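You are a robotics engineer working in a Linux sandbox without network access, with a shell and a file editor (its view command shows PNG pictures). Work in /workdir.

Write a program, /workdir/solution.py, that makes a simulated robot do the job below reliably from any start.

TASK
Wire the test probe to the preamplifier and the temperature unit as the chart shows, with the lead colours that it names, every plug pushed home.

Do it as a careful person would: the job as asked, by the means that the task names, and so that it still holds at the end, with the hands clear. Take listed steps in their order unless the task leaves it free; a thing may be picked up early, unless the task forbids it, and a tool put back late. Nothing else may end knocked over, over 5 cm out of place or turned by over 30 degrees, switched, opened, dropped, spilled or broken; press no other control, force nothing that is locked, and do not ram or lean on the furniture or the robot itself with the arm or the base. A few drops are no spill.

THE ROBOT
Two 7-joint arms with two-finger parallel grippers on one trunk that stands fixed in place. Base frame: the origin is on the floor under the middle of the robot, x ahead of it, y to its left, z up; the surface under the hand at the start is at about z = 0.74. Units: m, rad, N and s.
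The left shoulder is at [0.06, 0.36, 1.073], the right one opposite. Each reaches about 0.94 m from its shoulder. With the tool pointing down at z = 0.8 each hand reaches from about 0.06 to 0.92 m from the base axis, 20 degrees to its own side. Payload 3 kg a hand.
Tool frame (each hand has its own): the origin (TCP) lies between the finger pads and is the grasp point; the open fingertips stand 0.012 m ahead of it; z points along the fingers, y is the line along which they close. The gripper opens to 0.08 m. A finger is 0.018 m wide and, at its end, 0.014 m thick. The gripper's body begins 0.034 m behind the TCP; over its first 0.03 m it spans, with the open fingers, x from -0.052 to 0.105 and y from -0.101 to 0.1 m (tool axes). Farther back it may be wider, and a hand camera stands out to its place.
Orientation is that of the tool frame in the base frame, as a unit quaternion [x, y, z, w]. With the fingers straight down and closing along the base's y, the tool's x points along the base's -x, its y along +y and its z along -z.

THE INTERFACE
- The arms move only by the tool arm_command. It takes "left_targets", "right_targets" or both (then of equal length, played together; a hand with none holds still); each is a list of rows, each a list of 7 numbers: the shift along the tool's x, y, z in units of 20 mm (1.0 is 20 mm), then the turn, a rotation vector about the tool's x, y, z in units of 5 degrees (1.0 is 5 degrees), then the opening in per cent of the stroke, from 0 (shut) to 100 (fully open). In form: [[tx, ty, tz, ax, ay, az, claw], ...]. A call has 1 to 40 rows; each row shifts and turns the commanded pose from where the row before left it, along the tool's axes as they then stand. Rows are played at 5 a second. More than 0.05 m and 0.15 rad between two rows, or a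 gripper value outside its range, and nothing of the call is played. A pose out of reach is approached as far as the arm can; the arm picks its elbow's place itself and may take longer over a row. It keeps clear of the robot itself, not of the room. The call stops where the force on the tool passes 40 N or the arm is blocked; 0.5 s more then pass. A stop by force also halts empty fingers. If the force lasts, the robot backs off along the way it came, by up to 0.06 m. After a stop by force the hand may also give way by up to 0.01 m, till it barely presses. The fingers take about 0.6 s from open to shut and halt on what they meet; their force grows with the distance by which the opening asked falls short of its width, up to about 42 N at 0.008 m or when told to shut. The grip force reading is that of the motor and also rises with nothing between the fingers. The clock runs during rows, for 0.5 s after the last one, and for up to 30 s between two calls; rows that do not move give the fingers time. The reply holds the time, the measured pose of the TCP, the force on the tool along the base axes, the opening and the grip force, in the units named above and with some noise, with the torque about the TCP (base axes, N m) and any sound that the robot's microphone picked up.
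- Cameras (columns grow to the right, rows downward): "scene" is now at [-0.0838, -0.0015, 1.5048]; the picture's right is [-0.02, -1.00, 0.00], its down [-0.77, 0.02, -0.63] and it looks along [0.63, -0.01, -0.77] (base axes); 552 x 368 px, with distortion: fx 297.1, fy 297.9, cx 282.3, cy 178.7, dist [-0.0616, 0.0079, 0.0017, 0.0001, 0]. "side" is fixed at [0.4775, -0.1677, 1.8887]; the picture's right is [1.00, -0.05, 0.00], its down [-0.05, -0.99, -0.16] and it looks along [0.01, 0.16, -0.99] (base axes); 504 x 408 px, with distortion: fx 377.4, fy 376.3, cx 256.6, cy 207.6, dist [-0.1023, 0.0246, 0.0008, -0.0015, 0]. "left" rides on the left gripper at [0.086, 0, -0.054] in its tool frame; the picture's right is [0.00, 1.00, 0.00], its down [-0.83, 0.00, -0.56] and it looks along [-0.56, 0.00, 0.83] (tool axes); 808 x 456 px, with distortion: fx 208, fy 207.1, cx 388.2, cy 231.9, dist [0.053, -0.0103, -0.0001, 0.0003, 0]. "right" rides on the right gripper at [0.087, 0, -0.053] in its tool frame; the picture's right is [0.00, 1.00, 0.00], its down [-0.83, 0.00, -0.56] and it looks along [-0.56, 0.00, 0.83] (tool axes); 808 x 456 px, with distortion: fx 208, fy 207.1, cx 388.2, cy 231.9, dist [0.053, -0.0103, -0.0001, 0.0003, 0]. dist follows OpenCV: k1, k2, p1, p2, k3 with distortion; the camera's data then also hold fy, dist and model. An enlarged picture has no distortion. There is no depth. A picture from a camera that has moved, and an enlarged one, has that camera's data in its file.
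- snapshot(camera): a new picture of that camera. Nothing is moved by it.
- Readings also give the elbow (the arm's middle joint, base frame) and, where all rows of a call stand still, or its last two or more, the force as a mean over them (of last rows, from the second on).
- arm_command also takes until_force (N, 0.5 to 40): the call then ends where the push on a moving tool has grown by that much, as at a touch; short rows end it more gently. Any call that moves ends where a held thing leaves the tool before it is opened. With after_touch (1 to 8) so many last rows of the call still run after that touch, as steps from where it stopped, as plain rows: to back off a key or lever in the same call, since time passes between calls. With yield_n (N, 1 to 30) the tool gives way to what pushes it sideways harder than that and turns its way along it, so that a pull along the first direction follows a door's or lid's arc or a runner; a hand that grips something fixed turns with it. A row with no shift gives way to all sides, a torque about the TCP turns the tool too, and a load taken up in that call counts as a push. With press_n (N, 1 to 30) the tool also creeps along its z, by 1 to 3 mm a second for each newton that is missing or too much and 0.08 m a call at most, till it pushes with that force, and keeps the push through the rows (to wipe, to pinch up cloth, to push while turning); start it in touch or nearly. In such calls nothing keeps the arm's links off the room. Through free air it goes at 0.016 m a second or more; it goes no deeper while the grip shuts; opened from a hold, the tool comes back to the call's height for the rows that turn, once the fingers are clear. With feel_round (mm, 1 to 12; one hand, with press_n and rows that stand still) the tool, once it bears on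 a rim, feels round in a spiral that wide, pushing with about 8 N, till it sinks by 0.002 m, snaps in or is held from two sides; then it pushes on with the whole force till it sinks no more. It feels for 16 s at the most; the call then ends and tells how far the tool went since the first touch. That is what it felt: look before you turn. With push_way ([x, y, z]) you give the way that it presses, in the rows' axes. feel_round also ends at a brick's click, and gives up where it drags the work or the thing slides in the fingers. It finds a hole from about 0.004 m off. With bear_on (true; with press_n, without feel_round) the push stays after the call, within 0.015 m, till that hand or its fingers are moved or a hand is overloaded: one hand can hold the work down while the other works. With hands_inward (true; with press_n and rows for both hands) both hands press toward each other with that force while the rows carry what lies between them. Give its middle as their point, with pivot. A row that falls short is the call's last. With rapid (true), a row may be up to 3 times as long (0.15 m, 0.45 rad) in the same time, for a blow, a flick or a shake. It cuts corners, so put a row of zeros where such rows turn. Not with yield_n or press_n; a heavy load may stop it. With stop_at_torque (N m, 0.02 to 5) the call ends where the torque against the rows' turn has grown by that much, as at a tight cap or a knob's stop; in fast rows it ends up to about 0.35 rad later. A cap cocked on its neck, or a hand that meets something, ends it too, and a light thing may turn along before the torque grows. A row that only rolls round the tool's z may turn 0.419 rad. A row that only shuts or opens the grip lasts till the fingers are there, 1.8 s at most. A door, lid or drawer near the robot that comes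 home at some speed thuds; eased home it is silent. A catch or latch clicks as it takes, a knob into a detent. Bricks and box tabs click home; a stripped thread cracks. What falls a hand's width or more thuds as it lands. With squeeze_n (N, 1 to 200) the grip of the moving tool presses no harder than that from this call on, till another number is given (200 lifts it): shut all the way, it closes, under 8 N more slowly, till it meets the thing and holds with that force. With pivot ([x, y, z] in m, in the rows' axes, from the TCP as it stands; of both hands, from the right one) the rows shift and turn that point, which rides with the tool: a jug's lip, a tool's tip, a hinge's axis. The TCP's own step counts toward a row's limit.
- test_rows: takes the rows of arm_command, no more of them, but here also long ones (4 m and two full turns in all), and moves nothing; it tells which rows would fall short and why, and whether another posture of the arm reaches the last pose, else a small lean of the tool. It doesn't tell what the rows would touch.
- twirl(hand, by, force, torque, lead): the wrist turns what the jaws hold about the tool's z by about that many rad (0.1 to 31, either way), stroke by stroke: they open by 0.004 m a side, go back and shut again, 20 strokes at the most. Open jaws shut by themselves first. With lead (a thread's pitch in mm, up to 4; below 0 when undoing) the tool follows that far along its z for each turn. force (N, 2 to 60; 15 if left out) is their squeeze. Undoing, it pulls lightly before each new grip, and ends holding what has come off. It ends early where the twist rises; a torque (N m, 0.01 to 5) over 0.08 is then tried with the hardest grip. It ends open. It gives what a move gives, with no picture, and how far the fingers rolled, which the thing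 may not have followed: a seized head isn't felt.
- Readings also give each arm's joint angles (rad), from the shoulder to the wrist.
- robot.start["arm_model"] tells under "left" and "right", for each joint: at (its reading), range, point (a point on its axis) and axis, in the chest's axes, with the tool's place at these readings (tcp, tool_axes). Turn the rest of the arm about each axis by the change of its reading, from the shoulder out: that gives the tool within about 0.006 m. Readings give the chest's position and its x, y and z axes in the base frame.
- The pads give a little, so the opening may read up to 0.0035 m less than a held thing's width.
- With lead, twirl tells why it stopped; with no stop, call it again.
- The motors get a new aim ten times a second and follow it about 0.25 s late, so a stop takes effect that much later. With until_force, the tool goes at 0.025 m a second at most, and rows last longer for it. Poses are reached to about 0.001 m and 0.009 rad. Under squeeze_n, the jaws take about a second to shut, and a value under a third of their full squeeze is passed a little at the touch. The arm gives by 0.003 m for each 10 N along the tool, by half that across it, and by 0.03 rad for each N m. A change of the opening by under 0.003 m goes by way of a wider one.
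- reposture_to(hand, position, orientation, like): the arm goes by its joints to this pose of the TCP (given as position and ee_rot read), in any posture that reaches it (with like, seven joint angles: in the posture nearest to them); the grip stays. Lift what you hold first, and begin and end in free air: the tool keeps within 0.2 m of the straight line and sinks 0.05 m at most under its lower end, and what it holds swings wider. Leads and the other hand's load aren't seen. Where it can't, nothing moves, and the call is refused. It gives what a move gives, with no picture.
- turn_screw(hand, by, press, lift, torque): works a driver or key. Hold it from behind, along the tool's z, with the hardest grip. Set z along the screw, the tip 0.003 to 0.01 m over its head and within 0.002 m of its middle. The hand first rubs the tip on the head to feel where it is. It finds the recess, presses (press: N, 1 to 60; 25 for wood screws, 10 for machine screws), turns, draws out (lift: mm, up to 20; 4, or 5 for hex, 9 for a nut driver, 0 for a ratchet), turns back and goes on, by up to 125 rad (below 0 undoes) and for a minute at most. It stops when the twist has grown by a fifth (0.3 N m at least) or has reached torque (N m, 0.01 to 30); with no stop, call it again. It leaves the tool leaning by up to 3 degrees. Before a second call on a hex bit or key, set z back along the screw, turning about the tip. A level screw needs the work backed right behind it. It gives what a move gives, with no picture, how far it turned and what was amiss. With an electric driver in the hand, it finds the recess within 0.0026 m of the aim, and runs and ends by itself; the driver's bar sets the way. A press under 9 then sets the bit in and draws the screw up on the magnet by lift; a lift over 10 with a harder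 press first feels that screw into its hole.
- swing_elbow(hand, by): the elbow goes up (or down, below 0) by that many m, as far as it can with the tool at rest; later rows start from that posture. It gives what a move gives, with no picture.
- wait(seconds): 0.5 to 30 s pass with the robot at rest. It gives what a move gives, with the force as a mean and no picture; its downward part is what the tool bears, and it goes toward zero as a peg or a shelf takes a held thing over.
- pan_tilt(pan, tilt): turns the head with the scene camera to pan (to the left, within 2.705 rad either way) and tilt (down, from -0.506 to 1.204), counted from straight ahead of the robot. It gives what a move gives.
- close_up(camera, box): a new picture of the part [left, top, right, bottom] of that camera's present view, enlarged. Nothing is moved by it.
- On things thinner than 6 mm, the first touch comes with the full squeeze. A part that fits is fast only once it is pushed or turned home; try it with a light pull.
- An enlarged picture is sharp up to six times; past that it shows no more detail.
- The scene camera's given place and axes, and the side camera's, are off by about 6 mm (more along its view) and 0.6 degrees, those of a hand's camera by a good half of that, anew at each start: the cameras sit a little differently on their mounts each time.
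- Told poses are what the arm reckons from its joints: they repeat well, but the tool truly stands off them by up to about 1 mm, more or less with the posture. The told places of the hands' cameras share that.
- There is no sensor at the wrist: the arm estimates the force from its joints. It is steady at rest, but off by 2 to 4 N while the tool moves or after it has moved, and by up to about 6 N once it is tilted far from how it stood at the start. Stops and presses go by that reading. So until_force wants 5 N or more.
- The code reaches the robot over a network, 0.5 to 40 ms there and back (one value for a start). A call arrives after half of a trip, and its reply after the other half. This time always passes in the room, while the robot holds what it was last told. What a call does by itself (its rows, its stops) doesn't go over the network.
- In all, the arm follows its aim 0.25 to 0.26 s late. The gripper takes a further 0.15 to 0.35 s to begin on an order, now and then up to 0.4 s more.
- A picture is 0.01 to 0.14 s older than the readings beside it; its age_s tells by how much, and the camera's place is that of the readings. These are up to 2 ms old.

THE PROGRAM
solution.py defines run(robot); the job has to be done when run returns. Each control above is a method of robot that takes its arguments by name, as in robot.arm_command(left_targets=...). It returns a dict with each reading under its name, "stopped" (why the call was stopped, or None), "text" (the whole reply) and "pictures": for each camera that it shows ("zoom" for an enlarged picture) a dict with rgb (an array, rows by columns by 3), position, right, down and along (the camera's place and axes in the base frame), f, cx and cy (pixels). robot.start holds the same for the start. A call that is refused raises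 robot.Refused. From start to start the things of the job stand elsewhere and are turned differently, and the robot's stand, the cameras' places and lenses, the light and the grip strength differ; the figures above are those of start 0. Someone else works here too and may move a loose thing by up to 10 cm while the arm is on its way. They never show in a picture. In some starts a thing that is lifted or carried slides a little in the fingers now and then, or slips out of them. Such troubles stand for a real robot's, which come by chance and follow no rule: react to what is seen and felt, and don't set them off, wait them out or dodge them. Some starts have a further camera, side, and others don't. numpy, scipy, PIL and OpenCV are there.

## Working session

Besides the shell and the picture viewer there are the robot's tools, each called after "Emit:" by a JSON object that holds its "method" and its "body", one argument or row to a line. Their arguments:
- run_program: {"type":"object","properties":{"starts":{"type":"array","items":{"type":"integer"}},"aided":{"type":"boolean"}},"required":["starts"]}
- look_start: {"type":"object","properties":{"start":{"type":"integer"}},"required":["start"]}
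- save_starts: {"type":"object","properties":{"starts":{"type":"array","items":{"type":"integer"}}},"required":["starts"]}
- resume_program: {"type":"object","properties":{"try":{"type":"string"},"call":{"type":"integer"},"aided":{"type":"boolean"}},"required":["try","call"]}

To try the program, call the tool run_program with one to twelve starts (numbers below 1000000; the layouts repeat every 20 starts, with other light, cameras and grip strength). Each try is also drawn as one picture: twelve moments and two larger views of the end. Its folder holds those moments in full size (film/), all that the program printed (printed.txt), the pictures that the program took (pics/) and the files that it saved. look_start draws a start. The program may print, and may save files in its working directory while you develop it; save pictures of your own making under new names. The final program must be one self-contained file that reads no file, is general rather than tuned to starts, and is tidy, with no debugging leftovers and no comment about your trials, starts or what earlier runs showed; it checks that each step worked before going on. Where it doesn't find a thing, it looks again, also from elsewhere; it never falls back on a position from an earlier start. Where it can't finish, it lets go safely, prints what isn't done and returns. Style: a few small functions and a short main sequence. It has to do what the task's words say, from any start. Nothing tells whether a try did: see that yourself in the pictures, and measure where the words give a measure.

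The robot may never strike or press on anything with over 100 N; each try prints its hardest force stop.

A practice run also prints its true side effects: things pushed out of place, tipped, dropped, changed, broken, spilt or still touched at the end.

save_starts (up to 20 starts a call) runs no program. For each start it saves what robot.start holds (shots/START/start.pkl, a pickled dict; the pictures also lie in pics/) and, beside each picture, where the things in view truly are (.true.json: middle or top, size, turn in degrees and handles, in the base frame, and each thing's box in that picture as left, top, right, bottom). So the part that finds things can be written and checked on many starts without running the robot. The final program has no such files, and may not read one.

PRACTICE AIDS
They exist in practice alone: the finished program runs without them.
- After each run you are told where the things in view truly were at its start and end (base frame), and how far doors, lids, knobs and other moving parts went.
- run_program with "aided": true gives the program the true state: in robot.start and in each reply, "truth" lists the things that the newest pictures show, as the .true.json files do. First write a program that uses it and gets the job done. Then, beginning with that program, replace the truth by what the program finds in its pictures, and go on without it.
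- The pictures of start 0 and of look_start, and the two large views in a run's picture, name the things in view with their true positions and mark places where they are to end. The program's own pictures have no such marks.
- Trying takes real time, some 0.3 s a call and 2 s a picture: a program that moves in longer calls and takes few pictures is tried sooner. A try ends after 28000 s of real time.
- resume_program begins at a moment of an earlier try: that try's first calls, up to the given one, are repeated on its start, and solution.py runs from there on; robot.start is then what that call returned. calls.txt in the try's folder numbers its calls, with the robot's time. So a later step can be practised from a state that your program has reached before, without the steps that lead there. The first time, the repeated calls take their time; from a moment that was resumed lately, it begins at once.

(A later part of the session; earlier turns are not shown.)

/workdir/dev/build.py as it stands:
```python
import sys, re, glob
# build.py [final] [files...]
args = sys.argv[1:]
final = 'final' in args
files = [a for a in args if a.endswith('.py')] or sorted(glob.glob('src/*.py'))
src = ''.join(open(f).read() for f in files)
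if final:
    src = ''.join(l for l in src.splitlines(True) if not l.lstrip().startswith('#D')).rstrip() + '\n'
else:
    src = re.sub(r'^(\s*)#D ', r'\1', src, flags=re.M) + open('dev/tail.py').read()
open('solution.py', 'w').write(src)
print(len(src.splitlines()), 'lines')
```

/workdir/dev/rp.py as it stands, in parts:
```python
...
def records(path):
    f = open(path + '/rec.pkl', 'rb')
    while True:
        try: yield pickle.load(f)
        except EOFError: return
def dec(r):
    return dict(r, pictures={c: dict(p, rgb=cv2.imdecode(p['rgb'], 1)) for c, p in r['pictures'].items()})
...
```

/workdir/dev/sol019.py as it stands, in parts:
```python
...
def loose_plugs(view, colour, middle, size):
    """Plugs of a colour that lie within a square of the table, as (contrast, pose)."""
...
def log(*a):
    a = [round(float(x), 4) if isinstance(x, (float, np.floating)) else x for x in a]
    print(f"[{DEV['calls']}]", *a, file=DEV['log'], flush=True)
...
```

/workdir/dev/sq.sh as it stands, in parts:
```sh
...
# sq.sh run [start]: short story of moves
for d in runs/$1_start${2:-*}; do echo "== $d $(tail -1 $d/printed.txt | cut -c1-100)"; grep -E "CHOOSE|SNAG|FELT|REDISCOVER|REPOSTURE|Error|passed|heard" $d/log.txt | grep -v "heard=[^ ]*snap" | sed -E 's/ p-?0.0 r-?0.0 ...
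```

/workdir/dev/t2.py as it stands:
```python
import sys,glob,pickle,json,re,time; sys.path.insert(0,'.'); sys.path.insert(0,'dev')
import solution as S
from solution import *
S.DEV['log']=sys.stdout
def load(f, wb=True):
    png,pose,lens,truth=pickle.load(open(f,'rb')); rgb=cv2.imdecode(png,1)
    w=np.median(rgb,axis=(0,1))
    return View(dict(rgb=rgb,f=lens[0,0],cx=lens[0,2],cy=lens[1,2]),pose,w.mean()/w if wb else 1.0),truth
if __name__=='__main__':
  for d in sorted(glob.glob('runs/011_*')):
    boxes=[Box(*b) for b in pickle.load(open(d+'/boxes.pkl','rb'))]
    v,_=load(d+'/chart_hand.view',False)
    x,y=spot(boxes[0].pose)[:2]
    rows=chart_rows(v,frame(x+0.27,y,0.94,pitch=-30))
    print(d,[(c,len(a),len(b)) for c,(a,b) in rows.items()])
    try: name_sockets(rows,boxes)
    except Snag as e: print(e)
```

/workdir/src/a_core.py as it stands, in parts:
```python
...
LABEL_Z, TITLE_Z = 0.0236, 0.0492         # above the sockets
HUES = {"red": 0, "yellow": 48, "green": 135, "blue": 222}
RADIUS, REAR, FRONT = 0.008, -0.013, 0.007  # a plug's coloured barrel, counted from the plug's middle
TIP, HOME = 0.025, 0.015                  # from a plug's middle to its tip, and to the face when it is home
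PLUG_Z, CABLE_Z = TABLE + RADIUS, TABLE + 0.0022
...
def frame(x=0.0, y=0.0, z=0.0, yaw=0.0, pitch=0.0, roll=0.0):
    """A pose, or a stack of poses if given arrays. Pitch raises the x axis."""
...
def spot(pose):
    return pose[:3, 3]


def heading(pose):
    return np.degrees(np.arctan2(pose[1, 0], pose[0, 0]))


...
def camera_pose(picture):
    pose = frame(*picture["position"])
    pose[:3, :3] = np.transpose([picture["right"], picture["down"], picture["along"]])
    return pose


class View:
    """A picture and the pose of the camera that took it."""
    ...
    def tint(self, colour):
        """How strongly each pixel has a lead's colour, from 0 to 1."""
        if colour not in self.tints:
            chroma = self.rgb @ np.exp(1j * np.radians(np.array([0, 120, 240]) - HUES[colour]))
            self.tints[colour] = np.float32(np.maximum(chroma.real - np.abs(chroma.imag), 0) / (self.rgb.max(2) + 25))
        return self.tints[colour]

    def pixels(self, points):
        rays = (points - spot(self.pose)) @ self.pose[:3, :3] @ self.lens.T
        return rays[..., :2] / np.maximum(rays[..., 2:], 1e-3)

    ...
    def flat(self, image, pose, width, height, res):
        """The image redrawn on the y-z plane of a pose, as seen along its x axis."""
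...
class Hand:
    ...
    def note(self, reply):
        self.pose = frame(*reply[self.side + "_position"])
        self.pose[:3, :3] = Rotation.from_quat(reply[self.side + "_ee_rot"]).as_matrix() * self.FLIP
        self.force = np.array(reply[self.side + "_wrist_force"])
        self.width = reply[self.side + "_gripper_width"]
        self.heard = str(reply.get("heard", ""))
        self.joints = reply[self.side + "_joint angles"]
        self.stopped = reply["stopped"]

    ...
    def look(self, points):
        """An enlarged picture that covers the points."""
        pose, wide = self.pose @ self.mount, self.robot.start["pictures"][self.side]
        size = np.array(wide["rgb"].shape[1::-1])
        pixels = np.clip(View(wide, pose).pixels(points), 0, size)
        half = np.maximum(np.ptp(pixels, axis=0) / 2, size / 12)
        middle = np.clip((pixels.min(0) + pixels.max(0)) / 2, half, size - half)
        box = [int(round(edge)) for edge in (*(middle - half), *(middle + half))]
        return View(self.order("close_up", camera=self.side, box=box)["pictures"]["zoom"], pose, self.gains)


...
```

```bash
cd /workdir; grep -E "LAID|SURVEY|PLACE|CHOOSE|SNAG" runs/022_start23/log.txt | sed -E 's/ p-?0.0 r-?0.0//g; s/0\.7480 //g' | cut -c1-190 | awk '{n=substr($1,2)+0} n>=300 && n<=800'; cat dev/pic.py
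```

```text
[300] PLACE yellow (0.4660 0.1911 y0.0) 0.7716
[301] CHOOSE 1.0849 left plug yellow (0.5072 0.0799 y13.8) skew -15 clutter 0.0 (0.5752 0.3572 0.7847 y1.7)
[313] SNAG something is in the way of the fingers
[325] SURVEY y(0.5357 -0.0473 y13.6 ) y(0.5077 0.0798 y13.3 ) 61
[326] PLACE yellow (0.4860 0.2061 y0.0) 0.7583
[326] PLACE yellow (0.4460 -0.0489 y0.0) 1.064
[327] CHOOSE 3.0953 left cable0.065 yellow (0.4440 0.0669 0.7429 y10.3) skew 0.0 clutter 0.0 None
[338] SNAG the fingers did not close on the one thing
[350] SURVEY g(0.4091 -0.1234 y26.4 ) g(0.4662 -0.2418 y27.6 ) y(0.5357 -0.0472 y13.7 ) y(0.5081 0.0803 y14.0 ) 45
[353] PLACE green (0.4060 0.2661 y0.0) 1.9379
[357] PLACE green (0.4060 0.2661 y0.0) 1.9379
[361] PLACE green (0.4060 0.2661 y0.0) 1.9379
[365] PLACE green (0.4060 0.2661 y0.0) 1.9379
[367] PLACE green (0.4660 0.1761 y0.0) 1.1702
[368] CHOOSE 2.575 right plug green (0.4662 -0.2418 y27.6) skew 30 clutter 0.0 (0.5782 0.2573 0.7847 y1.7)
[385] LAID (0.455 0.181 0.748 y-1 t90) (0.418 0.218 0.961 y0 t91)
[417] SURVEY y(0.5355 -0.0473 y14.2 ) y(0.5075 0.0797 y13.7 ) 49
[418] PLACE green (0.4661 0.1761 y0.0) 1.1084
[419] CHOOSE -4.573 left RESTART green (0.5640 0.2550 0.7818 y2.2) skew 0.0 clutter 0.1019 (0.5790 0.2556 0.7818 y2.2)
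[432] LAID (0.462 0.187 0.748 y-4 t90) (0.417 0.217 0.964 y1 t95)
[466] SURVEY y(0.5354 -0.0471 y13.9 ) y(0.5072 0.0801 y13.7 ) 48
[467] PLACE green (0.4666 0.1761 y0.0) 1.0477
[468] CHOOSE -1.0733 left RESTART green (0.5643 0.2569 0.7847 y2.0) skew 0.0 clutter 0.1111 (0.5792 0.2575 0.7847 y2.0)
[481] LAID (0.465 0.186 0.748 y5 t89) (0.417 0.218 0.962 y1 t96)
[515] SURVEY y(0.5350 -0.0472 y14.2 ) y(0.5072 0.0800 y14.0 ) 47
[516] PLACE green (0.4664 0.1761 y0.0) 1.0502
[517] CHOOSE 2.4262 left RESTART green (0.5638 0.2568 0.7843 y1.8) skew 0.0 clutter 0.1049 (0.5788 0.2573 0.7843 y1.8)
[530] LAID (0.464 0.189 0.748 y4 t90) (0.416 0.218 0.963 y0 t92)
[567] SURVEY y(0.5351 -0.0468 y14.2 ) y(0.5070 0.0805 y14.1 ) 46
[568] PLACE yellow (0.4060 0.1011 y0.0) 1.5866
[569] CHOOSE 4.0342 left plug yellow (0.5070 0.0805 y14.1) skew -15 clutter 0.0 (0.5752 0.3572 0.7848 y1.9)
[586] LAID (0.410 0.229 0.959 y0 t89) (0.379 0.128 0.748 y-19 t90)
[625] SURVEY y(0.3828 0.1261 y-46.5 ) 60
[626] PLACE yellow (0.5056 0.1761 y0.0) 2.258
[627] CHOOSE -4.3029 left cable0.115 yellow (0.3139 0.2176 0.7422 y-52.5) skew 0.0 clutter 0.0 None
[637] LAID (0.560 0.357 0.785 y2 t90) (0.348 0.165 0.783 y-56 t14)
[657] SURVEY g(0.4896 0.1907 y-19.4 ) y(0.5163 0.1504 y-19.7 ) 57
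[658] PLACE green (0.4256 0.0561 y0.0) 1.7036
[659] CHOOSE -5.6025 left cable0.065 green (0.4271 0.2076 0.7429 y-4.4) skew 0.0 clutter 0.0 None
[665] SNAG another lead is in the way of the fingers
[677] SURVEY y(0.5165 0.1505 y-22.1 ) g(0.4858 0.1893 y-17.9 ) 54
[678] PLACE green (0.4456 0.0561 y0.0) 1.7001
[679] CHOOSE -3.3622 left cable0.085 green (0.4049 0.2132 0.7422 y-11.9) skew 0.0 clutter 0.0185 None
[685] SNAG another lead is in the way of the fingers
[697] SURVEY y(0.5161 0.1514 y-23.9 ) g(0.4867 0.1887 y-18.7 ) 69
[698] PLACE yellow (0.4256 0.0861 y0.0) 1.4116
[699] CHOOSE -3.0912 left RESTART yellow (0.5598 0.3566 0.7853 y2.0) skew 0.0 clutter 0.1327 (0.5748 0.3572 0.7853 y2.0)
[712] LAID (0.411 0.221 0.958 y-2 t99) (0.522 0.056 0.748 y-1 t90)
[749] SURVEY y(0.5196 0.0675 y-34.9 ) g(0.5005 0.2191 y-14.3 ) 71
[751] CHOOSE -4.5884 left plug green (0.5005 0.2191 y-14.3) skew 30 clutter 0.034 (0.5869 0.1561 0.7852 y0.7)
[757] SNAG another lead is in the way of the fingers
[769] SURVEY y(0.5189 0.0674 y-37.8 ) 51
[770] PLACE yellow (0.5056 0.1761 y0.0) 1.9694
[771] CHOOSE -1.9855 left cable0.105 yellow (0.4414 0.1381 0.7422 y-40.8) skew 0.0 clutter 0.0185 None
[777] SNAG another lead is in the way of the fingers
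[789] SURVEY y(0.5198 0.0676 y-34.5 ) 64
[790] PLACE yellow (0.4256 0.1011 y0.0) 1.1413
[791] CHOOSE 0.9088 left RESTART yellow (0.5597 0.3566 0.7853 y2.0) skew 0.0 clutter 0.0 (0.5747 0.3572 0.7853 y2.0)
import sys; sys.path.insert(0,'dev')
from rp import *
# pic.py cols width run:call[,call...] ...   montage of the first picture at or after each call (negative: at or before)
cols,w=int(sys.argv[1]),int(sys.argv[2]); ims=[]
for a in sys.argv[3:]:
    run,calls=a.split(':'); run=run.replace('/','_start'); rec=list(records('runs/'+run))
    for c in calls.split(','):
        i=abs(int(c)); st=-1 if c[0]=='-' else 1; i=min(i,len(rec)-1)
        while not rec[i][2]['pictures']: i+=st
        p=list(dec(rec[i][2])['pictures'].values())[0]['rgb']
        s=min(w/p.shape[1],w*0.565/p.shape[0]); p=cv2.resize(p,None,fx=s,fy=s,interpolation=cv2.INTER_AREA)[::-1,::-1]
        im=np.zeros((int(w*0.565)+2,w+2,3),np.uint8); im[:p.shape[0],:p.shape[1]]=p
        cv2.putText(im,f'{run[:3]}/{run[9:]}:{i}',(4,16),0,0.5,(255,0,255),1); ims.append(im)
while len(ims)%cols: ims.append(ims[0]*0)
cv2.imwrite('v/m.jpg',np.vstack([np.hstack(ims[i:i+cols]) for i in range(0,len(ims),cols)])[...,::-1])
```

```bash
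cd /workdir; python3 dev/pic.py 2 808 022_start23:-305,-311,-410,-417,-619,-625,-742,-749; awk '{n=substr($1,2)+0} n>=404 && n<=417' runs/022_start23/log.txt | grep -E "cand|SURVEY" | cut -c1-120;  source dev/sh.fn; sh 022_start23 302 316 | cut -c1-170;  sh 022_start23 328 340 | cut -c1-170
```

```text
[412] cand yellow (0.5109 0.0804 0.7480 y13.0 p-0.0 r0.0) 0.1612
[412] cand green (0.5870 0.2413 0.7480 y3.0 p-0.0 r0.0) 0.1535
[412] cand green (0.4561 0.1816 0.7480 y-2.2 p-0.0 r0.0) 0.1366
[417] cand yellow (0.5355 -0.0473 0.7480 y14.2 p-0.0 r0.0) 0.2357
[417] cand yellow (0.5075 0.0797 0.7480 y13.7 p-0.0 r0.0) 0.2735
[417] SURVEY y(0.5355 -0.0473 0.7480 y14.2 ) y(0.5075 0.0797 0.7480 y13.7 ) 49
[303] t=471.9 l (0.4993 0.0784 1.0612 y-1.1 p22.6 r-0.1) F=[2.2 1.8 0.8] w=0.0498 q=[-0.1, -0.3, 0.7, 2.4, -0.1, 0.6, 0.7] 
[304] t=473.4 l (0.4998 0.0779 0.8719 y-1.1 p23.1 r-0.1) F=[ 1.4 -0.5 -0.2] w=0.0498 q=[-0.2, 0.3, 0.7, 2.4, -1.3, 0.4, 1.6] 
[305] CLUTTER 0.0
[306] t=477.1 l (0.5035 0.0806 0.8006 y-1.5 p23.0 r-0.0) F=[ 0. 0.1 -0.8] w=0.0498 q=[-0.1, 0.5, 0.6, 2.3, -1.6, 0.4, 1.9] 
[307] MEASURE (0.5101 0.0829 0.7491 y12.7 p-3.0 r0.1) 0.4952 clutter 0.0 T[ 1.9 -0.3 -1. ] y1 tilt90
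[307] FLAT (0.5115 0.0829 0.7480 y13.2 p-0.0 r0.0) 0.4733 T[ 0.5 -0. 0. ] y1 tilt90
[308] t=479.0 l (0.5038 0.0807 0.7763 y-1.6 p23.1 r-0.0) F=[ 2.1 -0.7 2.4] w=0.0288 q=[-0.1, 0.6, 0.6, 2.3, -1.7, 0.4, 1.9] 
[309] t=479.7 l (0.5038 0.0807 0.7759 y-1.6 p23.1 r-0.1) F=[ 2.1 -0.2 2.4] w=0.0288 q=[-0.1, 0.6, 0.6, 2.3, -1.7, 0.4, 1.9] 
[310] t=481.2 l (0.5043 0.0802 0.7594 y-1.8 p23.2 r0.0) F=[2.1 0.7 3. ] w=0.0288 q=[-0.1, 0.6, 0.5, 2.2, -1.8, 0.4, 2.0] 
[311] t=482.8 l (0.5046 0.0797 0.7589 y-1.9 p23.3 r0.3) F=[ 2.1 -0.7 3.7] w=0.0288 q=[-0.1, 0.6, 0.5, 2.2, -1.8, 0.4, 2.0] stopped in row 4 (left hand): the force on the 
[312] t=484.3 l (0.5049 0.0805 0.7589 y-1.9 p23.0 r-0.1) F=[ 1.9 -0.9 4.5] w=0.0386 q=[-0.1, 0.6, 0.5, 2.2, -1.8, 0.4, 2.0] 
[313] t=486.3 l (0.4947 0.0822 0.8709 y-1.9 p22.8 r-0.1) F=[0.7 0.1 0.5] w=0.0389 q=[-0.2, 0.3, 0.7, 2.4, -1.3, 0.3, 1.6] 
[313] SNAG something is in the way of the fingers
[315] t=489.2 l (0.4222 0.4327 1.0985 y-0.2 p-0.5 r-0.6) F=[ 1. -0.2 0.4] w=0.0795 q=[-0.3, -0.6, 0.1, 2.6, 0.1, 1.2, -0.3] 

[329] t=505.9 l (0.4463 0.0706 1.0599 y10.0 p-0.7 r-0.4) F=[0.8 0.4 0.5] w=0.0496 q=[-0.1, -0.2, 0.7, 2.3, 0.2, 1.0, 0.7] 
[330] t=507.4 l (0.4439 0.0693 0.8723 y10.0 p-0.7 r-0.3) F=[1.4 0.8 1.4] w=0.0496 q=[-0.1, 0.2, 0.7, 2.5, -0.3, 0.5, 1.0] 
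[331] CLUTTER 0.0
[331] CABLE (0.4430 0.0679 0.7422 y-170.0 p-0.0 r0.0)
[332] t=512.8 l (0.4424 0.0692 0.7726 y10.1 p-0.7 r-0.3) F=[1.9 1.6 0.7] w=0.0126 q=[0.1, 0.5, 0.5, 2.4, -0.6, 0.4, 1.3] 
[333] t=513.6 l (0.4433 0.0672 0.7724 y10.1 p-0.1 r0.1) F=[-0.1 0. 0.9] w=0.0126 q=[0.1, 0.5, 0.4, 2.4, -0.6, 0.4, 1.3] 
[334] t=515.1 l (0.4432 0.0672 0.7561 y10.0 p-0.1 r0.1) F=[ 1.3 -1.7 0.6] w=0.0126 q=[0.1, 0.5, 0.4, 2.4, -0.7, 0.3, 1.3] 
[335] t=516.4 l (0.4437 0.0678 0.7525 y10.1 p-0.1 r0.1) F=[1.6 0.8 1.2] w=0.0126 q=[0.2, 0.6, 0.4, 2.4, -0.7, 0.3, 1.3] 
[336] t=518.0 l (0.4436 0.0677 0.7525 y10.1 p0.5 r-0.0) F=[1.6 0.9 1.1] w=0.0025 q=[0.2, 0.5, 0.4, 2.4, -0.7, 0.3, 1.3] 
[337] t=519.5 l (0.4436 0.0677 0.7525 y10.1 p0.5 r-0.0) F=[1.6 1.1 1.1] w=0.0255 q=[0.2, 0.5, 0.4, 2.4, -0.7, 0.3, 1.3] 
[338] t=521.5 l (0.4430 0.0683 0.8719 y10.1 p0.5 r-0.0) F=[ 0.6 -1. -0.8] w=0.0255 q=[-0.1, 0.2, 0.7, 2.5, -0.3, 0.5, 1.0] 
[338] SNAG the fingers did not close on the one thing
[340] t=524.2 l (0.4223 0.4323 1.0984 y-0.0 p-0.6 r-0.6) F=[0.8 0.6 0.5] w=0.0798 q=[-0.4, -0.6, 0.2, 2.5, 0.1, 1.2, -0.3] 
```

View /workdir/v/m.jpg

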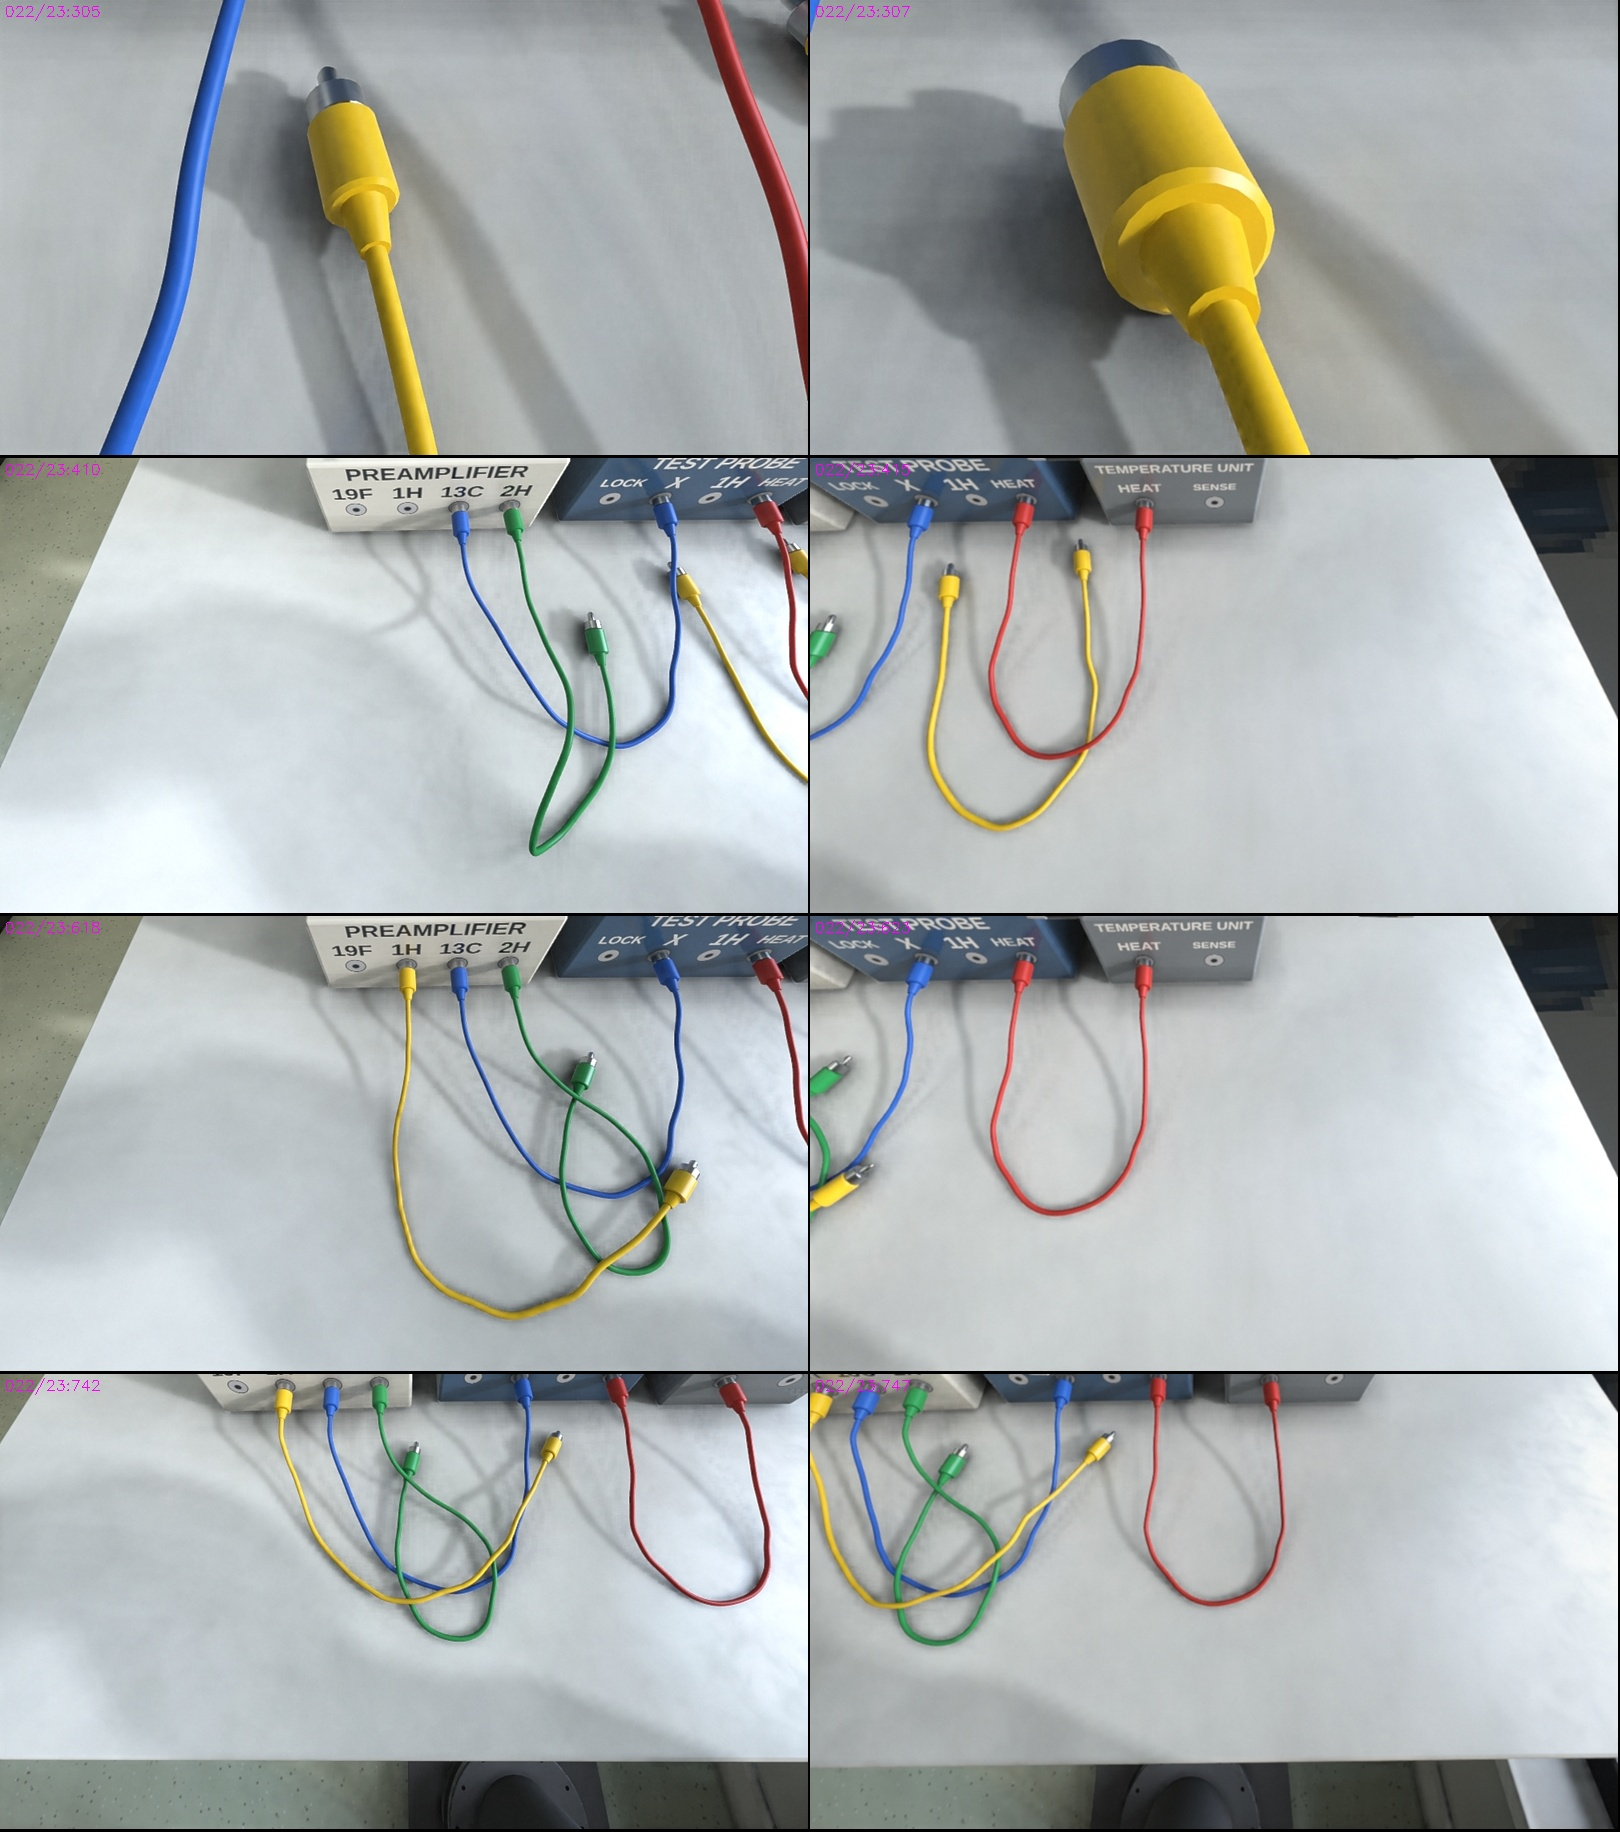

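```bash
cd /workdir; cat dev/rp.py | head -40; cat > dev/t21.py <<'E'
import sys; sys.path.insert(0,'dev')
from t2 import *
from rp import records, dec
import os
out=[]
for d in sorted(glob.glob('runs/01[69]_*')+glob.glob('runs/02*')):
    L=open(d+'/log.txt').read().splitlines()
    rec=list(records(d))
    if not rec: continue
    calls=sorted({int(l[1:l.index(']')]) for l in L if ' cand ' in l[:14]})
    # gains and mount from the calibration pictures
    cal={}
    for l in L:
        m=re.match(r'\[(\d+)\] calibrate (\w+) \[([^\]]*)\]',l)
        if m:
            i=int(m[1]); p=dec(rec[i][2])['pictures']['zoom']['rgb']; w=np.median(p,axis=(0,1))
            cal[m[2]]=(w.mean()/w, np.array(m[3].split(),float)/[1000,1000,1000,1])
    if len(cal)<2: continue
    n=0
    for i,(name,kw,r) in enumerate(rec):
        if name=='close_up' and abs(r[kw['camera']+'_position'][2]-1.0)<0.005 and i>50:
            side=kw['camera']; r=dec(r); p=r['pictures']['zoom']
            pose=camera_pose(p)@frame(*cal[side][1])
            out.append((os.path.basename(d),i,cv2.imencode('.png',p['rgb'])[1],{k:p[k] for k in ('f','cx','cy')},pose,cal[side][0],r.get('truth'),r[side+'_position'],side))
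pickle.dump(out,open('dev/surveys.pkl','wb')); print(len(out))
E
time python3 dev/t21.py; grep -hE " w=0.00[0-9]* " runs/0{16,17,18,19,2?}_*/log.txt | sed -E 's/.* w=([0-9.]+) .*/\1/' | sort | uniq -c | tr '\n' ';'; echo; grep -hE " w=0.01[0-9]* " runs/0{16,17,18,19,2?}_*/log.txt | sed -E 's/.* w=([0-9.]+) .*/\1/' | sort | uniq -c | tr -s ' ' | tr '\n' ';'
```

```text
import sys, pickle, os, glob, json, cv2, numpy as np
sys.path.insert(0, '/workdir')
def records(path):
    f = open(path + '/rec.pkl', 'rb')
    while True:
        try: yield pickle.load(f)
        except EOFError: return
def dec(r):
    return dict(r, pictures={c: dict(p, rgb=cv2.imdecode(p['rgb'], 1)) for c, p in r['pictures'].items()})
class End(BaseException): pass
class Replay:
    replay = True
    class Refused(Exception): pass
    def __init__(s, path, S, until=10**9):
        s.rec = list(records(path)); s.start = dec(s.rec[0][2]); s.i = 0; s.S = S; s.until = until
    def __getattr__(s, name):
        def call(**kw):
            s.i += 1
            if s.i >= min(len(s.rec), s.until + 1) or s.rec[s.i][0] != name: raise End(f'at {s.i}: {name} vs {s.rec[s.i][0] if s.i < len(s.rec) else None}')
            s.S.DEV['calls'] = s.i
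            r = dec(s.rec[s.i][2])
            if 'truth' in r: s.S.DEV['truth'] = r['truth']
            s.S.DEV['reply'] = r; s.S.DEV['text'] = r.get('text', '')
            return r
        return call
def replay(path, until=10**9, out=None):
    import solution as S
    os.makedirs('/workdir/v/rp', exist_ok=True)
    S.DEV.update(log=out or sys.stdout, dir='/workdir/v/rp')
    try: S.run(Replay(path, S, until))
    except End as e: print('END', e, file=S.DEV['log'])
if __name__ == '__main__':
    for f in glob.glob('/workdir/v/rp/*'): os.remove(f)
    replay(sys.argv[1], int(sys.argv[2]) if len(sys.argv) > 2 else 10**9)
      1 0.0025;     22 0.0028;     15 0.003;     11 0.0031;    116 0.0032;     22 0.0033;     35 0.0034;     31 0.0036;      1 0.0098;
 5 0.0118; 28 0.0119; 78 0.012; 4 0.0121; 1 0.0122; 1 0.0124; 4 0.0125; 69 0.0126; 4 0.0127; 13 0.0128; 17 0.0129; 8 0.013; 1 0.0136; 28 0.0139; 8 0.014; 45 0.0142; 163 0.0143; 326 0.0144; 287 0.0145; 767 0.0146; 2524 0.0147; 852 0.0148; 924 0.0149; 612 0.015; 28 0.0151; 1 0.0152;Traceback (most recent call last):
  File "/workdir/dev/t21.py", line 21, in <module>
    if name=='close_up' and abs(r[kw['camera']+'_position'][2]-1.0)<0.005 and i>50:
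                                ~^^^^^^^^^^^^^^^^^^^^^^^^^^
KeyError: 'left_position'

real	0m0.821s
user	0m0.779s
sys	0m0.156s
grep: runs/017_*/log.txt: No such file or directory
grep: runs/017_*/log.txt: No such file or directory
```

```bash
cd /workdir; python3 - <<'E'
s=open('dev/t21.py').read()
s=s.replace("""        if name=='close_up' and abs(r[kw['camera']+'_position'][2]-1.0)<0.005 and i>50:""","""        if 'left_position' in r: last=r
        if name=='close_up' and abs(last[kw['camera']+'_position'][2]-1.0)<0.005 and i>50:""").replace("r[side+'_position']","last[side+'_position']").replace("L=open(d+'/log.txt').read().splitlines()","L=open(d+'/log.txt').read().splitlines() if os.path.exists(d+'/log.txt') else []\n    if not L: continue")
open('dev/t21.py','w').write(s)
E
time python3 dev/t21.py
cat > dev/t22.py <<'E'
import sys; sys.path.insert(0,'dev')
from t2 import *
from collections import defaultdict
D=pickle.load(open('dev/surveys.pkl','rb'))
def view_of(e): return View(dict(rgb=cv2.imdecode(e[2],1),**e[3]),e[4],e[5])
if __name__=='__main__':
  T=defaultdict(list)
  for e in D:
    if not e[6]: continue
    v=view_of(e)
    for t in e[6]:
        if t['name'].endswith(' plug'):
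            c=t['name'].split()[0]; px=v.pixels(np.array([t['centre']]))[0]
            if 20<px[0]<v.rgb.shape[1]-20 and 20<px[1]<v.rgb.shape[0]-20:
                x,y=px.astype(int); T[e[0],e[8],c].append(np.percentile(v.tint(c)[y-6:y+7,x-6:x+7],75))
  for r in sorted({k[0] for k in T}):
    print(r, ' | '.join(' '.join('%s%.2f'%(c[0],np.median(T[r,s,c]) if T[r,s,c] else 0) for c in HUES) for s in ('left','right')))
E
python3 dev/t22.py 2>&1 | tail -40
```

```text
697
016_start10 r0.55 y0.60 g0.40 b0.55 | r0.59 y0.63 g0.43 b0.56
016_start11 r0.58 y0.62 g0.39 b0.54 | r0.58 y0.59 g0.39 b0.58
016_start4 r0.59 y0.61 g0.40 b0.52 | r0.57 y0.60 g0.40 b0.50
016_start5 r0.00 y0.62 g0.43 b0.53 | r0.00 y0.58 g0.38 b0.52
016_start6 r0.58 y0.61 g0.42 b0.54 | r0.56 y0.60 g0.39 b0.53
016_start7 r0.54 y0.63 g0.43 b0.56 | r0.58 y0.61 g0.42 b0.56
016_start8 r0.55 y0.61 g0.43 b0.54 | r0.61 y0.64 g0.44 b0.56
016_start9 r0.57 y0.61 g0.41 b0.52 | r0.58 y0.62 g0.40 b0.56
019_start10 r0.55 y0.59 g0.39 b0.55 | r0.61 y0.64 g0.42 b0.55
019_start12 r0.58 y0.63 g0.43 b0.53 | r0.58 y0.58 g0.39 b0.54
019_start13 r0.59 y0.62 g0.42 b0.53 | r0.57 y0.55 g0.41 b0.56
019_start19 r0.57 y0.61 g0.44 b0.52 | r0.61 y0.60 g0.44 b0.57
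019_start5 r0.58 y0.61 g0.41 b0.53 | r0.56 y0.55 g0.39 b0.54
019_start6 r0.59 y0.61 g0.42 b0.54 | r0.57 y0.60 g0.40 b0.55
020_start13 r0.00 y0.00 g0.00 b0.00 | r0.50 y0.55 g0.42 b0.00
020_start3 r0.00 y0.00 g0.00 b0.00 | r0.59 y0.61 g0.40 b0.00
021_start14 r0.57 y0.60 g0.43 b0.52 | r0.61 y0.62 g0.43 b0.59
021_start19 r0.57 y0.60 g0.44 b0.52 | r0.61 y0.59 g0.45 b0.57
022_start20 r0.57 y0.62 g0.42 b0.54 | r0.59 y0.59 g0.38 b0.59
022_start21 r0.57 y0.59 g0.41 b0.53 | r0.59 y0.63 g0.41 b0.56
022_start22 r0.56 y0.62 g0.40 b0.50 | r0.59 y0.63 g0.42 b0.55
022_start23 r0.53 y0.60 g0.42 b0.54 | r0.59 y0.63 g0.43 b0.56
022_start35 r0.55 y0.58 g0.42 b0.53 | r0.57 y0.63 g0.42 b0.57
022_start36 r0.59 y0.57 g0.37 b0.53 | r0.57 y0.57 g0.38 b0.53
022_start37 r0.57 y0.61 g0.41 b0.52 | r0.59 y0.61 g0.45 b0.53
022_start38 r0.53 y0.61 g0.42 b0.56 | r0.63 y0.64 g0.44 b0.57
real	0m19.673s
user	0m17.957s
sys	0m1.589s
```

```bash
cd /workdir; nproc; cp -r src dev/src_v4; python3 - <<'E'
from dev.sub import sub
sub('src/a_core.py',[('''HUES = {"red": 0, "yellow": 48, "green": 135, "blue": 222}
''','''HUES = {"red": 0, "yellow": 48, "green": 135, "blue": 222}
BOOST = {"red": 1.0, "yellow": 0.95, "green": 1.38, "blue": 1.05}   # makes the colours equally strong
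'''),('''            self.tints[colour] = np.float32(np.maximum(chroma.real - np.abs(chroma.imag), 0) / (self.rgb.max(2) + 25))
''','''            strength = np.maximum(chroma.real - np.abs(chroma.imag), 0) / (self.rgb.max(2) + 25)
            self.tints[colour] = np.float32(BOOST[colour] * strength)
''')])
E
python3 dev/build.py; cat > dev/t23.py <<'E'
import os; os.environ['OMP_NUM_THREADS']='1'; os.environ['OPENBLAS_NUM_THREADS']='1'
import sys; sys.path.insert(0,'dev')
from t22 import *
from multiprocessing import Pool
cv2.setNumThreads(1)
def one(k):
    e=D[k]
    if not e[6]: return []
    v=view_of(e); res=[]; cands=[]
    S.log=lambda *a: cands.append(a) if a[0]=='cand' else None
    S.pp=lambda p: p
    for c in HUES: loose_plugs(v,c,e[7][:2],0.64)
    used=set()
    for _,c,p,s in cands:
        ts=[(norm(np.array(t['centre'][:2])-spot(p)[:2]),j,t) for j,t in enumerate(e[6]) if t['name']==c+' plug']
        d,j,t=min(ts,key=lambda x:x[0]) if ts else (9,-1,None)
        if t and d<0.012: used.add(j)
        res.append((k,c,s,d,t and t['centre'][2],t and t.get('tilt'),t and (heading(p)-t['yaw']-90+180)%360-180,spot(p)[:2].round(3).tolist()))
    for j,t in enumerate(e[6]):
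        if t['name'].endswith(' plug') and j not in used and t['centre'][2]<0.765 and abs(t['centre'][1]-e[7][1])<0.24 and -0.17<t['centre'][0]-e[7][0]<0.2:
            res.append((k,t['name'].split()[0],None,0,t['centre'][2],t.get('tilt'),None,t['centre'][:2]))
    return res
if __name__=='__main__':
    R=sum(Pool().map(one,range(len(D))),[]); pickle.dump(R,open('dev/cands.pkl','wb'))
E
time python3 dev/t23.py; cat > dev/t24.py <<'E'
import pickle,numpy as np
R=pickle.load(open('dev/cands.pkl','rb'))
bins=[0,.06,.08,.1,.12,.14,.16,.18,.2,.25,.3,1]
print(bins)
for c in 'red yellow green blue'.split():
    r=[x for x in R if x[1]==c]
    good=[x[2] for x in r if x[2] is not None and x[3]<0.012 and x[4]<0.765]
    false=[x[2] for x in r if x[2] is not None and x[3]>=0.012 and not (x[4] and x[4]>0.77 and x[3]<0.07)]
    print(c,'true',np.histogram(good,bins)[0],'false',np.histogram(false,bins)[0],'missed',sum(x[2] is None for x in r))
E
python3 dev/t24.py
```

```text
2
1254 lines
[0, 0.06, 0.08, 0.1, 0.12, 0.14, 0.16, 0.18, 0.2, 0.25, 0.3, 1]
red true [  0   0   0   1   3   2   7  15 154  36   1] false [0 0 3 3 3 1 1 0 0 0 0] missed 20
yellow true [  0   0   0   1   3  17  16 106 279  49   0] false [0 0 2 2 2 0 1 0 2 0 0] missed 4
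green true [  0   0   0   1   1   6  27  82 427  32   1] false [0 0 3 7 2 0 1 1 0 0 0] missed 13
blue true [  0   0   0   1   2   8   6  47 234  32   0] false [750  16   7   4   0   0   0   0   0   0   0] missed 5
real	6m17.449s
user	12m12.945s
sys	0m2.171s
```

```bash
cd /workdir; cat > dev/t25.py <<'E'
import sys; sys.path.insert(0,'dev')
from t22 import *
R=pickle.load(open('dev/cands.pkl','rb'))
ims=[]; seen=set()
for x in R:
    if x[2] is None or (x[3]<0.012 and x[4]<0.765 and x[2]<0.13) or (x[2]>0.12 and x[3]>=0.012 and not (x[4] and x[4]>0.77 and x[3]<0.07)):
        e=D[x[0]]; key=(e[0],x[1],round(x[7][0]*30),round(x[7][1]*30))
        if key in seen: continue
        seen.add(key); v=view_of(e)
        im=v.flat(v.rgb,frame(*x[7],PLUG_Z,pitch=-90),0.1,0.1,0.0006)[:166,:166].clip(0,255).astype(np.uint8).copy()
        cv2.putText(im,f"{e[0][1:3]}/{e[0][9:]}:{e[1]} {x[1][0]}",(2,12),0,0.4,(255,0,255),1)
        cv2.putText(im,'missed' if x[2] is None else ('%.2f '%x[2])+('T' if x[3]<0.012 else 'F'),(2,160),0,0.45,(255,0,255),1); ims.append(im)
print(len(ims)); cols=8
while len(ims)%cols: ims.append(ims[0]*0)
cv2.imwrite('v/m.jpg',np.vstack([np.hstack(ims[i:i+cols]) for i in range(0,len(ims),cols)])[...,::-1])
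bad=[x for x in R if x[2] and x[2]>0.12 and x[3]<0.012 and x[4]<0.765 and 20<abs(x[6])<160]; print(len(bad),[(D[x[0]][0][1:],x[1][0],round(x[6]),x[5]) for x in bad][:20])
E
python3 dev/t25.py
```

```text
29
10 [('21_start19', 'b', -110, 52), ('21_start19', 'y', 29, 90), ('21_start19', 'y', 28, 90), ('21_start19', 'y', 28, 90), ('21_start19', 'y', 24, 90), ('21_start19', 'y', 40, 90), ('22_start20', 'g', 114, 50), ('22_start23', 'y', -26, 90), ('22_start23', 'g', -127, 89), ('22_start37', 'g', -22, 90)]
```

View /workdir/v/m.jpg

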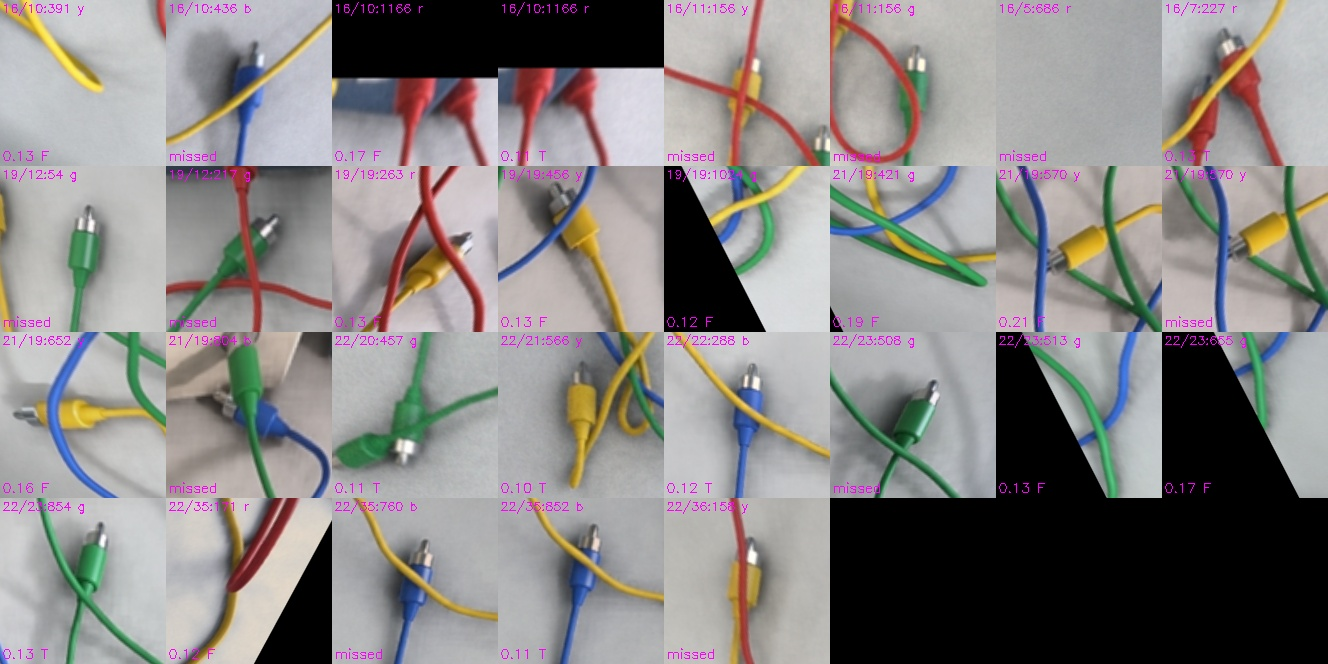

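```bash
cd /workdir; awk '{n=substr($1,2)+0} n>=496 && n<=560' runs/022_start21/log.txt | grep -E "MEASURE|FLAT|SIGHT|STANCE|push|stopped|LAID|SNAG" | sed -E 's/ q=\[[^]]*\]//; s/err=\[[^]]*\]//' | cut -c1-150; python3 dev/pic.py 2 606 022_start21:-489,-496,-517,-541;  grep -h STANCE runs/02*/log.txt | awk '{print int($NF*1000+100)-100}' | sort -n | uniq -c | tr -s ' ' | tr '\n' ';'
```

```text
[502] MEASURE (0.4594 0.2274 0.7488 y-116.3 p-2.6 r-0.0) 0.436 clutter 0.0 T[ 1.4  0.3 -0.8] y-180 tilt90
[502] FLAT (0.4587 0.2266 0.7480 y-115.9 p-0.0 r0.0) 0.4282 T[0.4 0.5 0. ] y180 tilt90
[508] LAID (0.616 0.309 0.784 y-179 t91) (0.457 0.227 0.865 y48 t95)
[513] SIGHT (-0.0003 0.0000 0.0012 y0.0 p12.0 r0.0) 1.4714 true in hand T[-1.4 -0.5  0.8] y179 tilt99
[513] STANCE (0.6112 -0.0108 0.7933 y0.6 p13.5 r0.0) 0.0008
[516] push 14.9 0.0 [0. 0.] 
[517] push 13.0 -0.2 [-2.3 -0.9] 
[518] push 11.0 0.0 [-1.8  0.5] 
[519] push 9.3 -0.8 [-0.4  0.6] 
[520] push 7.4 1.4 [-0.9  2.7] 
[521] push 7.1 7.0 [0.9 4. ] 
[522] push 7.1 9.4 [1.1 2.3] 
[523] push 7.0 12.6 [1.9 2.6] 
[524] push 6.4 13.7 [3.1 2.9] 
[525] push 6.3 13.7 [0.2 0.7] 
[526] push 5.1 13.8 [-0.5  2.8] 
[527]    t=901.7 l (0.6073 -0.0111 0.7938 y0.7 p13.9 r-0.2)  F=[-0.8  0.6 -0.6] w=0.0146 stopped in row 3 (left hand): the force on the tool passed it
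[535] SIGHT (-0.0002 0.0000 0.0010 y0.0 p11.0 r0.0) 1.4475 true in hand T[-1.3  0.2  1. ] y179 tilt98
[535] STANCE (0.6130 -0.0118 0.7936 y1.0 p12.0 r0.0) 0.0003
[538] push 14.5 0.0 [0. 0.] 
[539] push 12.4 0.1 [ 0.1 -0.5] 
[540] push 10.8 1.3 [1.4 2. ] 
[541] push 9.1 2.1 [-0.2  0.6] 
[542] push 7.3 3.8 [0.7 2.1] 
[543] push 7.1 10.8 [2.8 3.1] 
[544] push 6.9 12.1 [3.1 2.4] 
[545] push 6.8 12.0 [2.9 2.6] 
[546] push 6.2 14.6 [2.7 3.6] 
[547] push 6.1 15.7 [1.5 2.5] 
[548] push 5.1 14.3 [1.1 2.4] 
[549]    t=931.1 l (0.6087 -0.0115 0.7952 y0.8 p12.4 r-0.1)  F=[-0.6  0.8  0.6] w=0.0146 stopped in row 2 (left hand): the force on the tool passed it
[557]    t=956.5 l (0.4412 0.2278 0.7607 y0.5 p23.1 r-0.6)  F=[ 0.6 -2.2  4.2] w=0.0146 stopped in row 4 (left hand): the force on the tool changed by
[559] SNAG the plug did not go in
 1 -6; 4 -4; 2 -3; 2 -2; 5 0; 1 1; 2 2; 5 3; 13 4; 20 5; 52 6; 3 7; 3 8;
```

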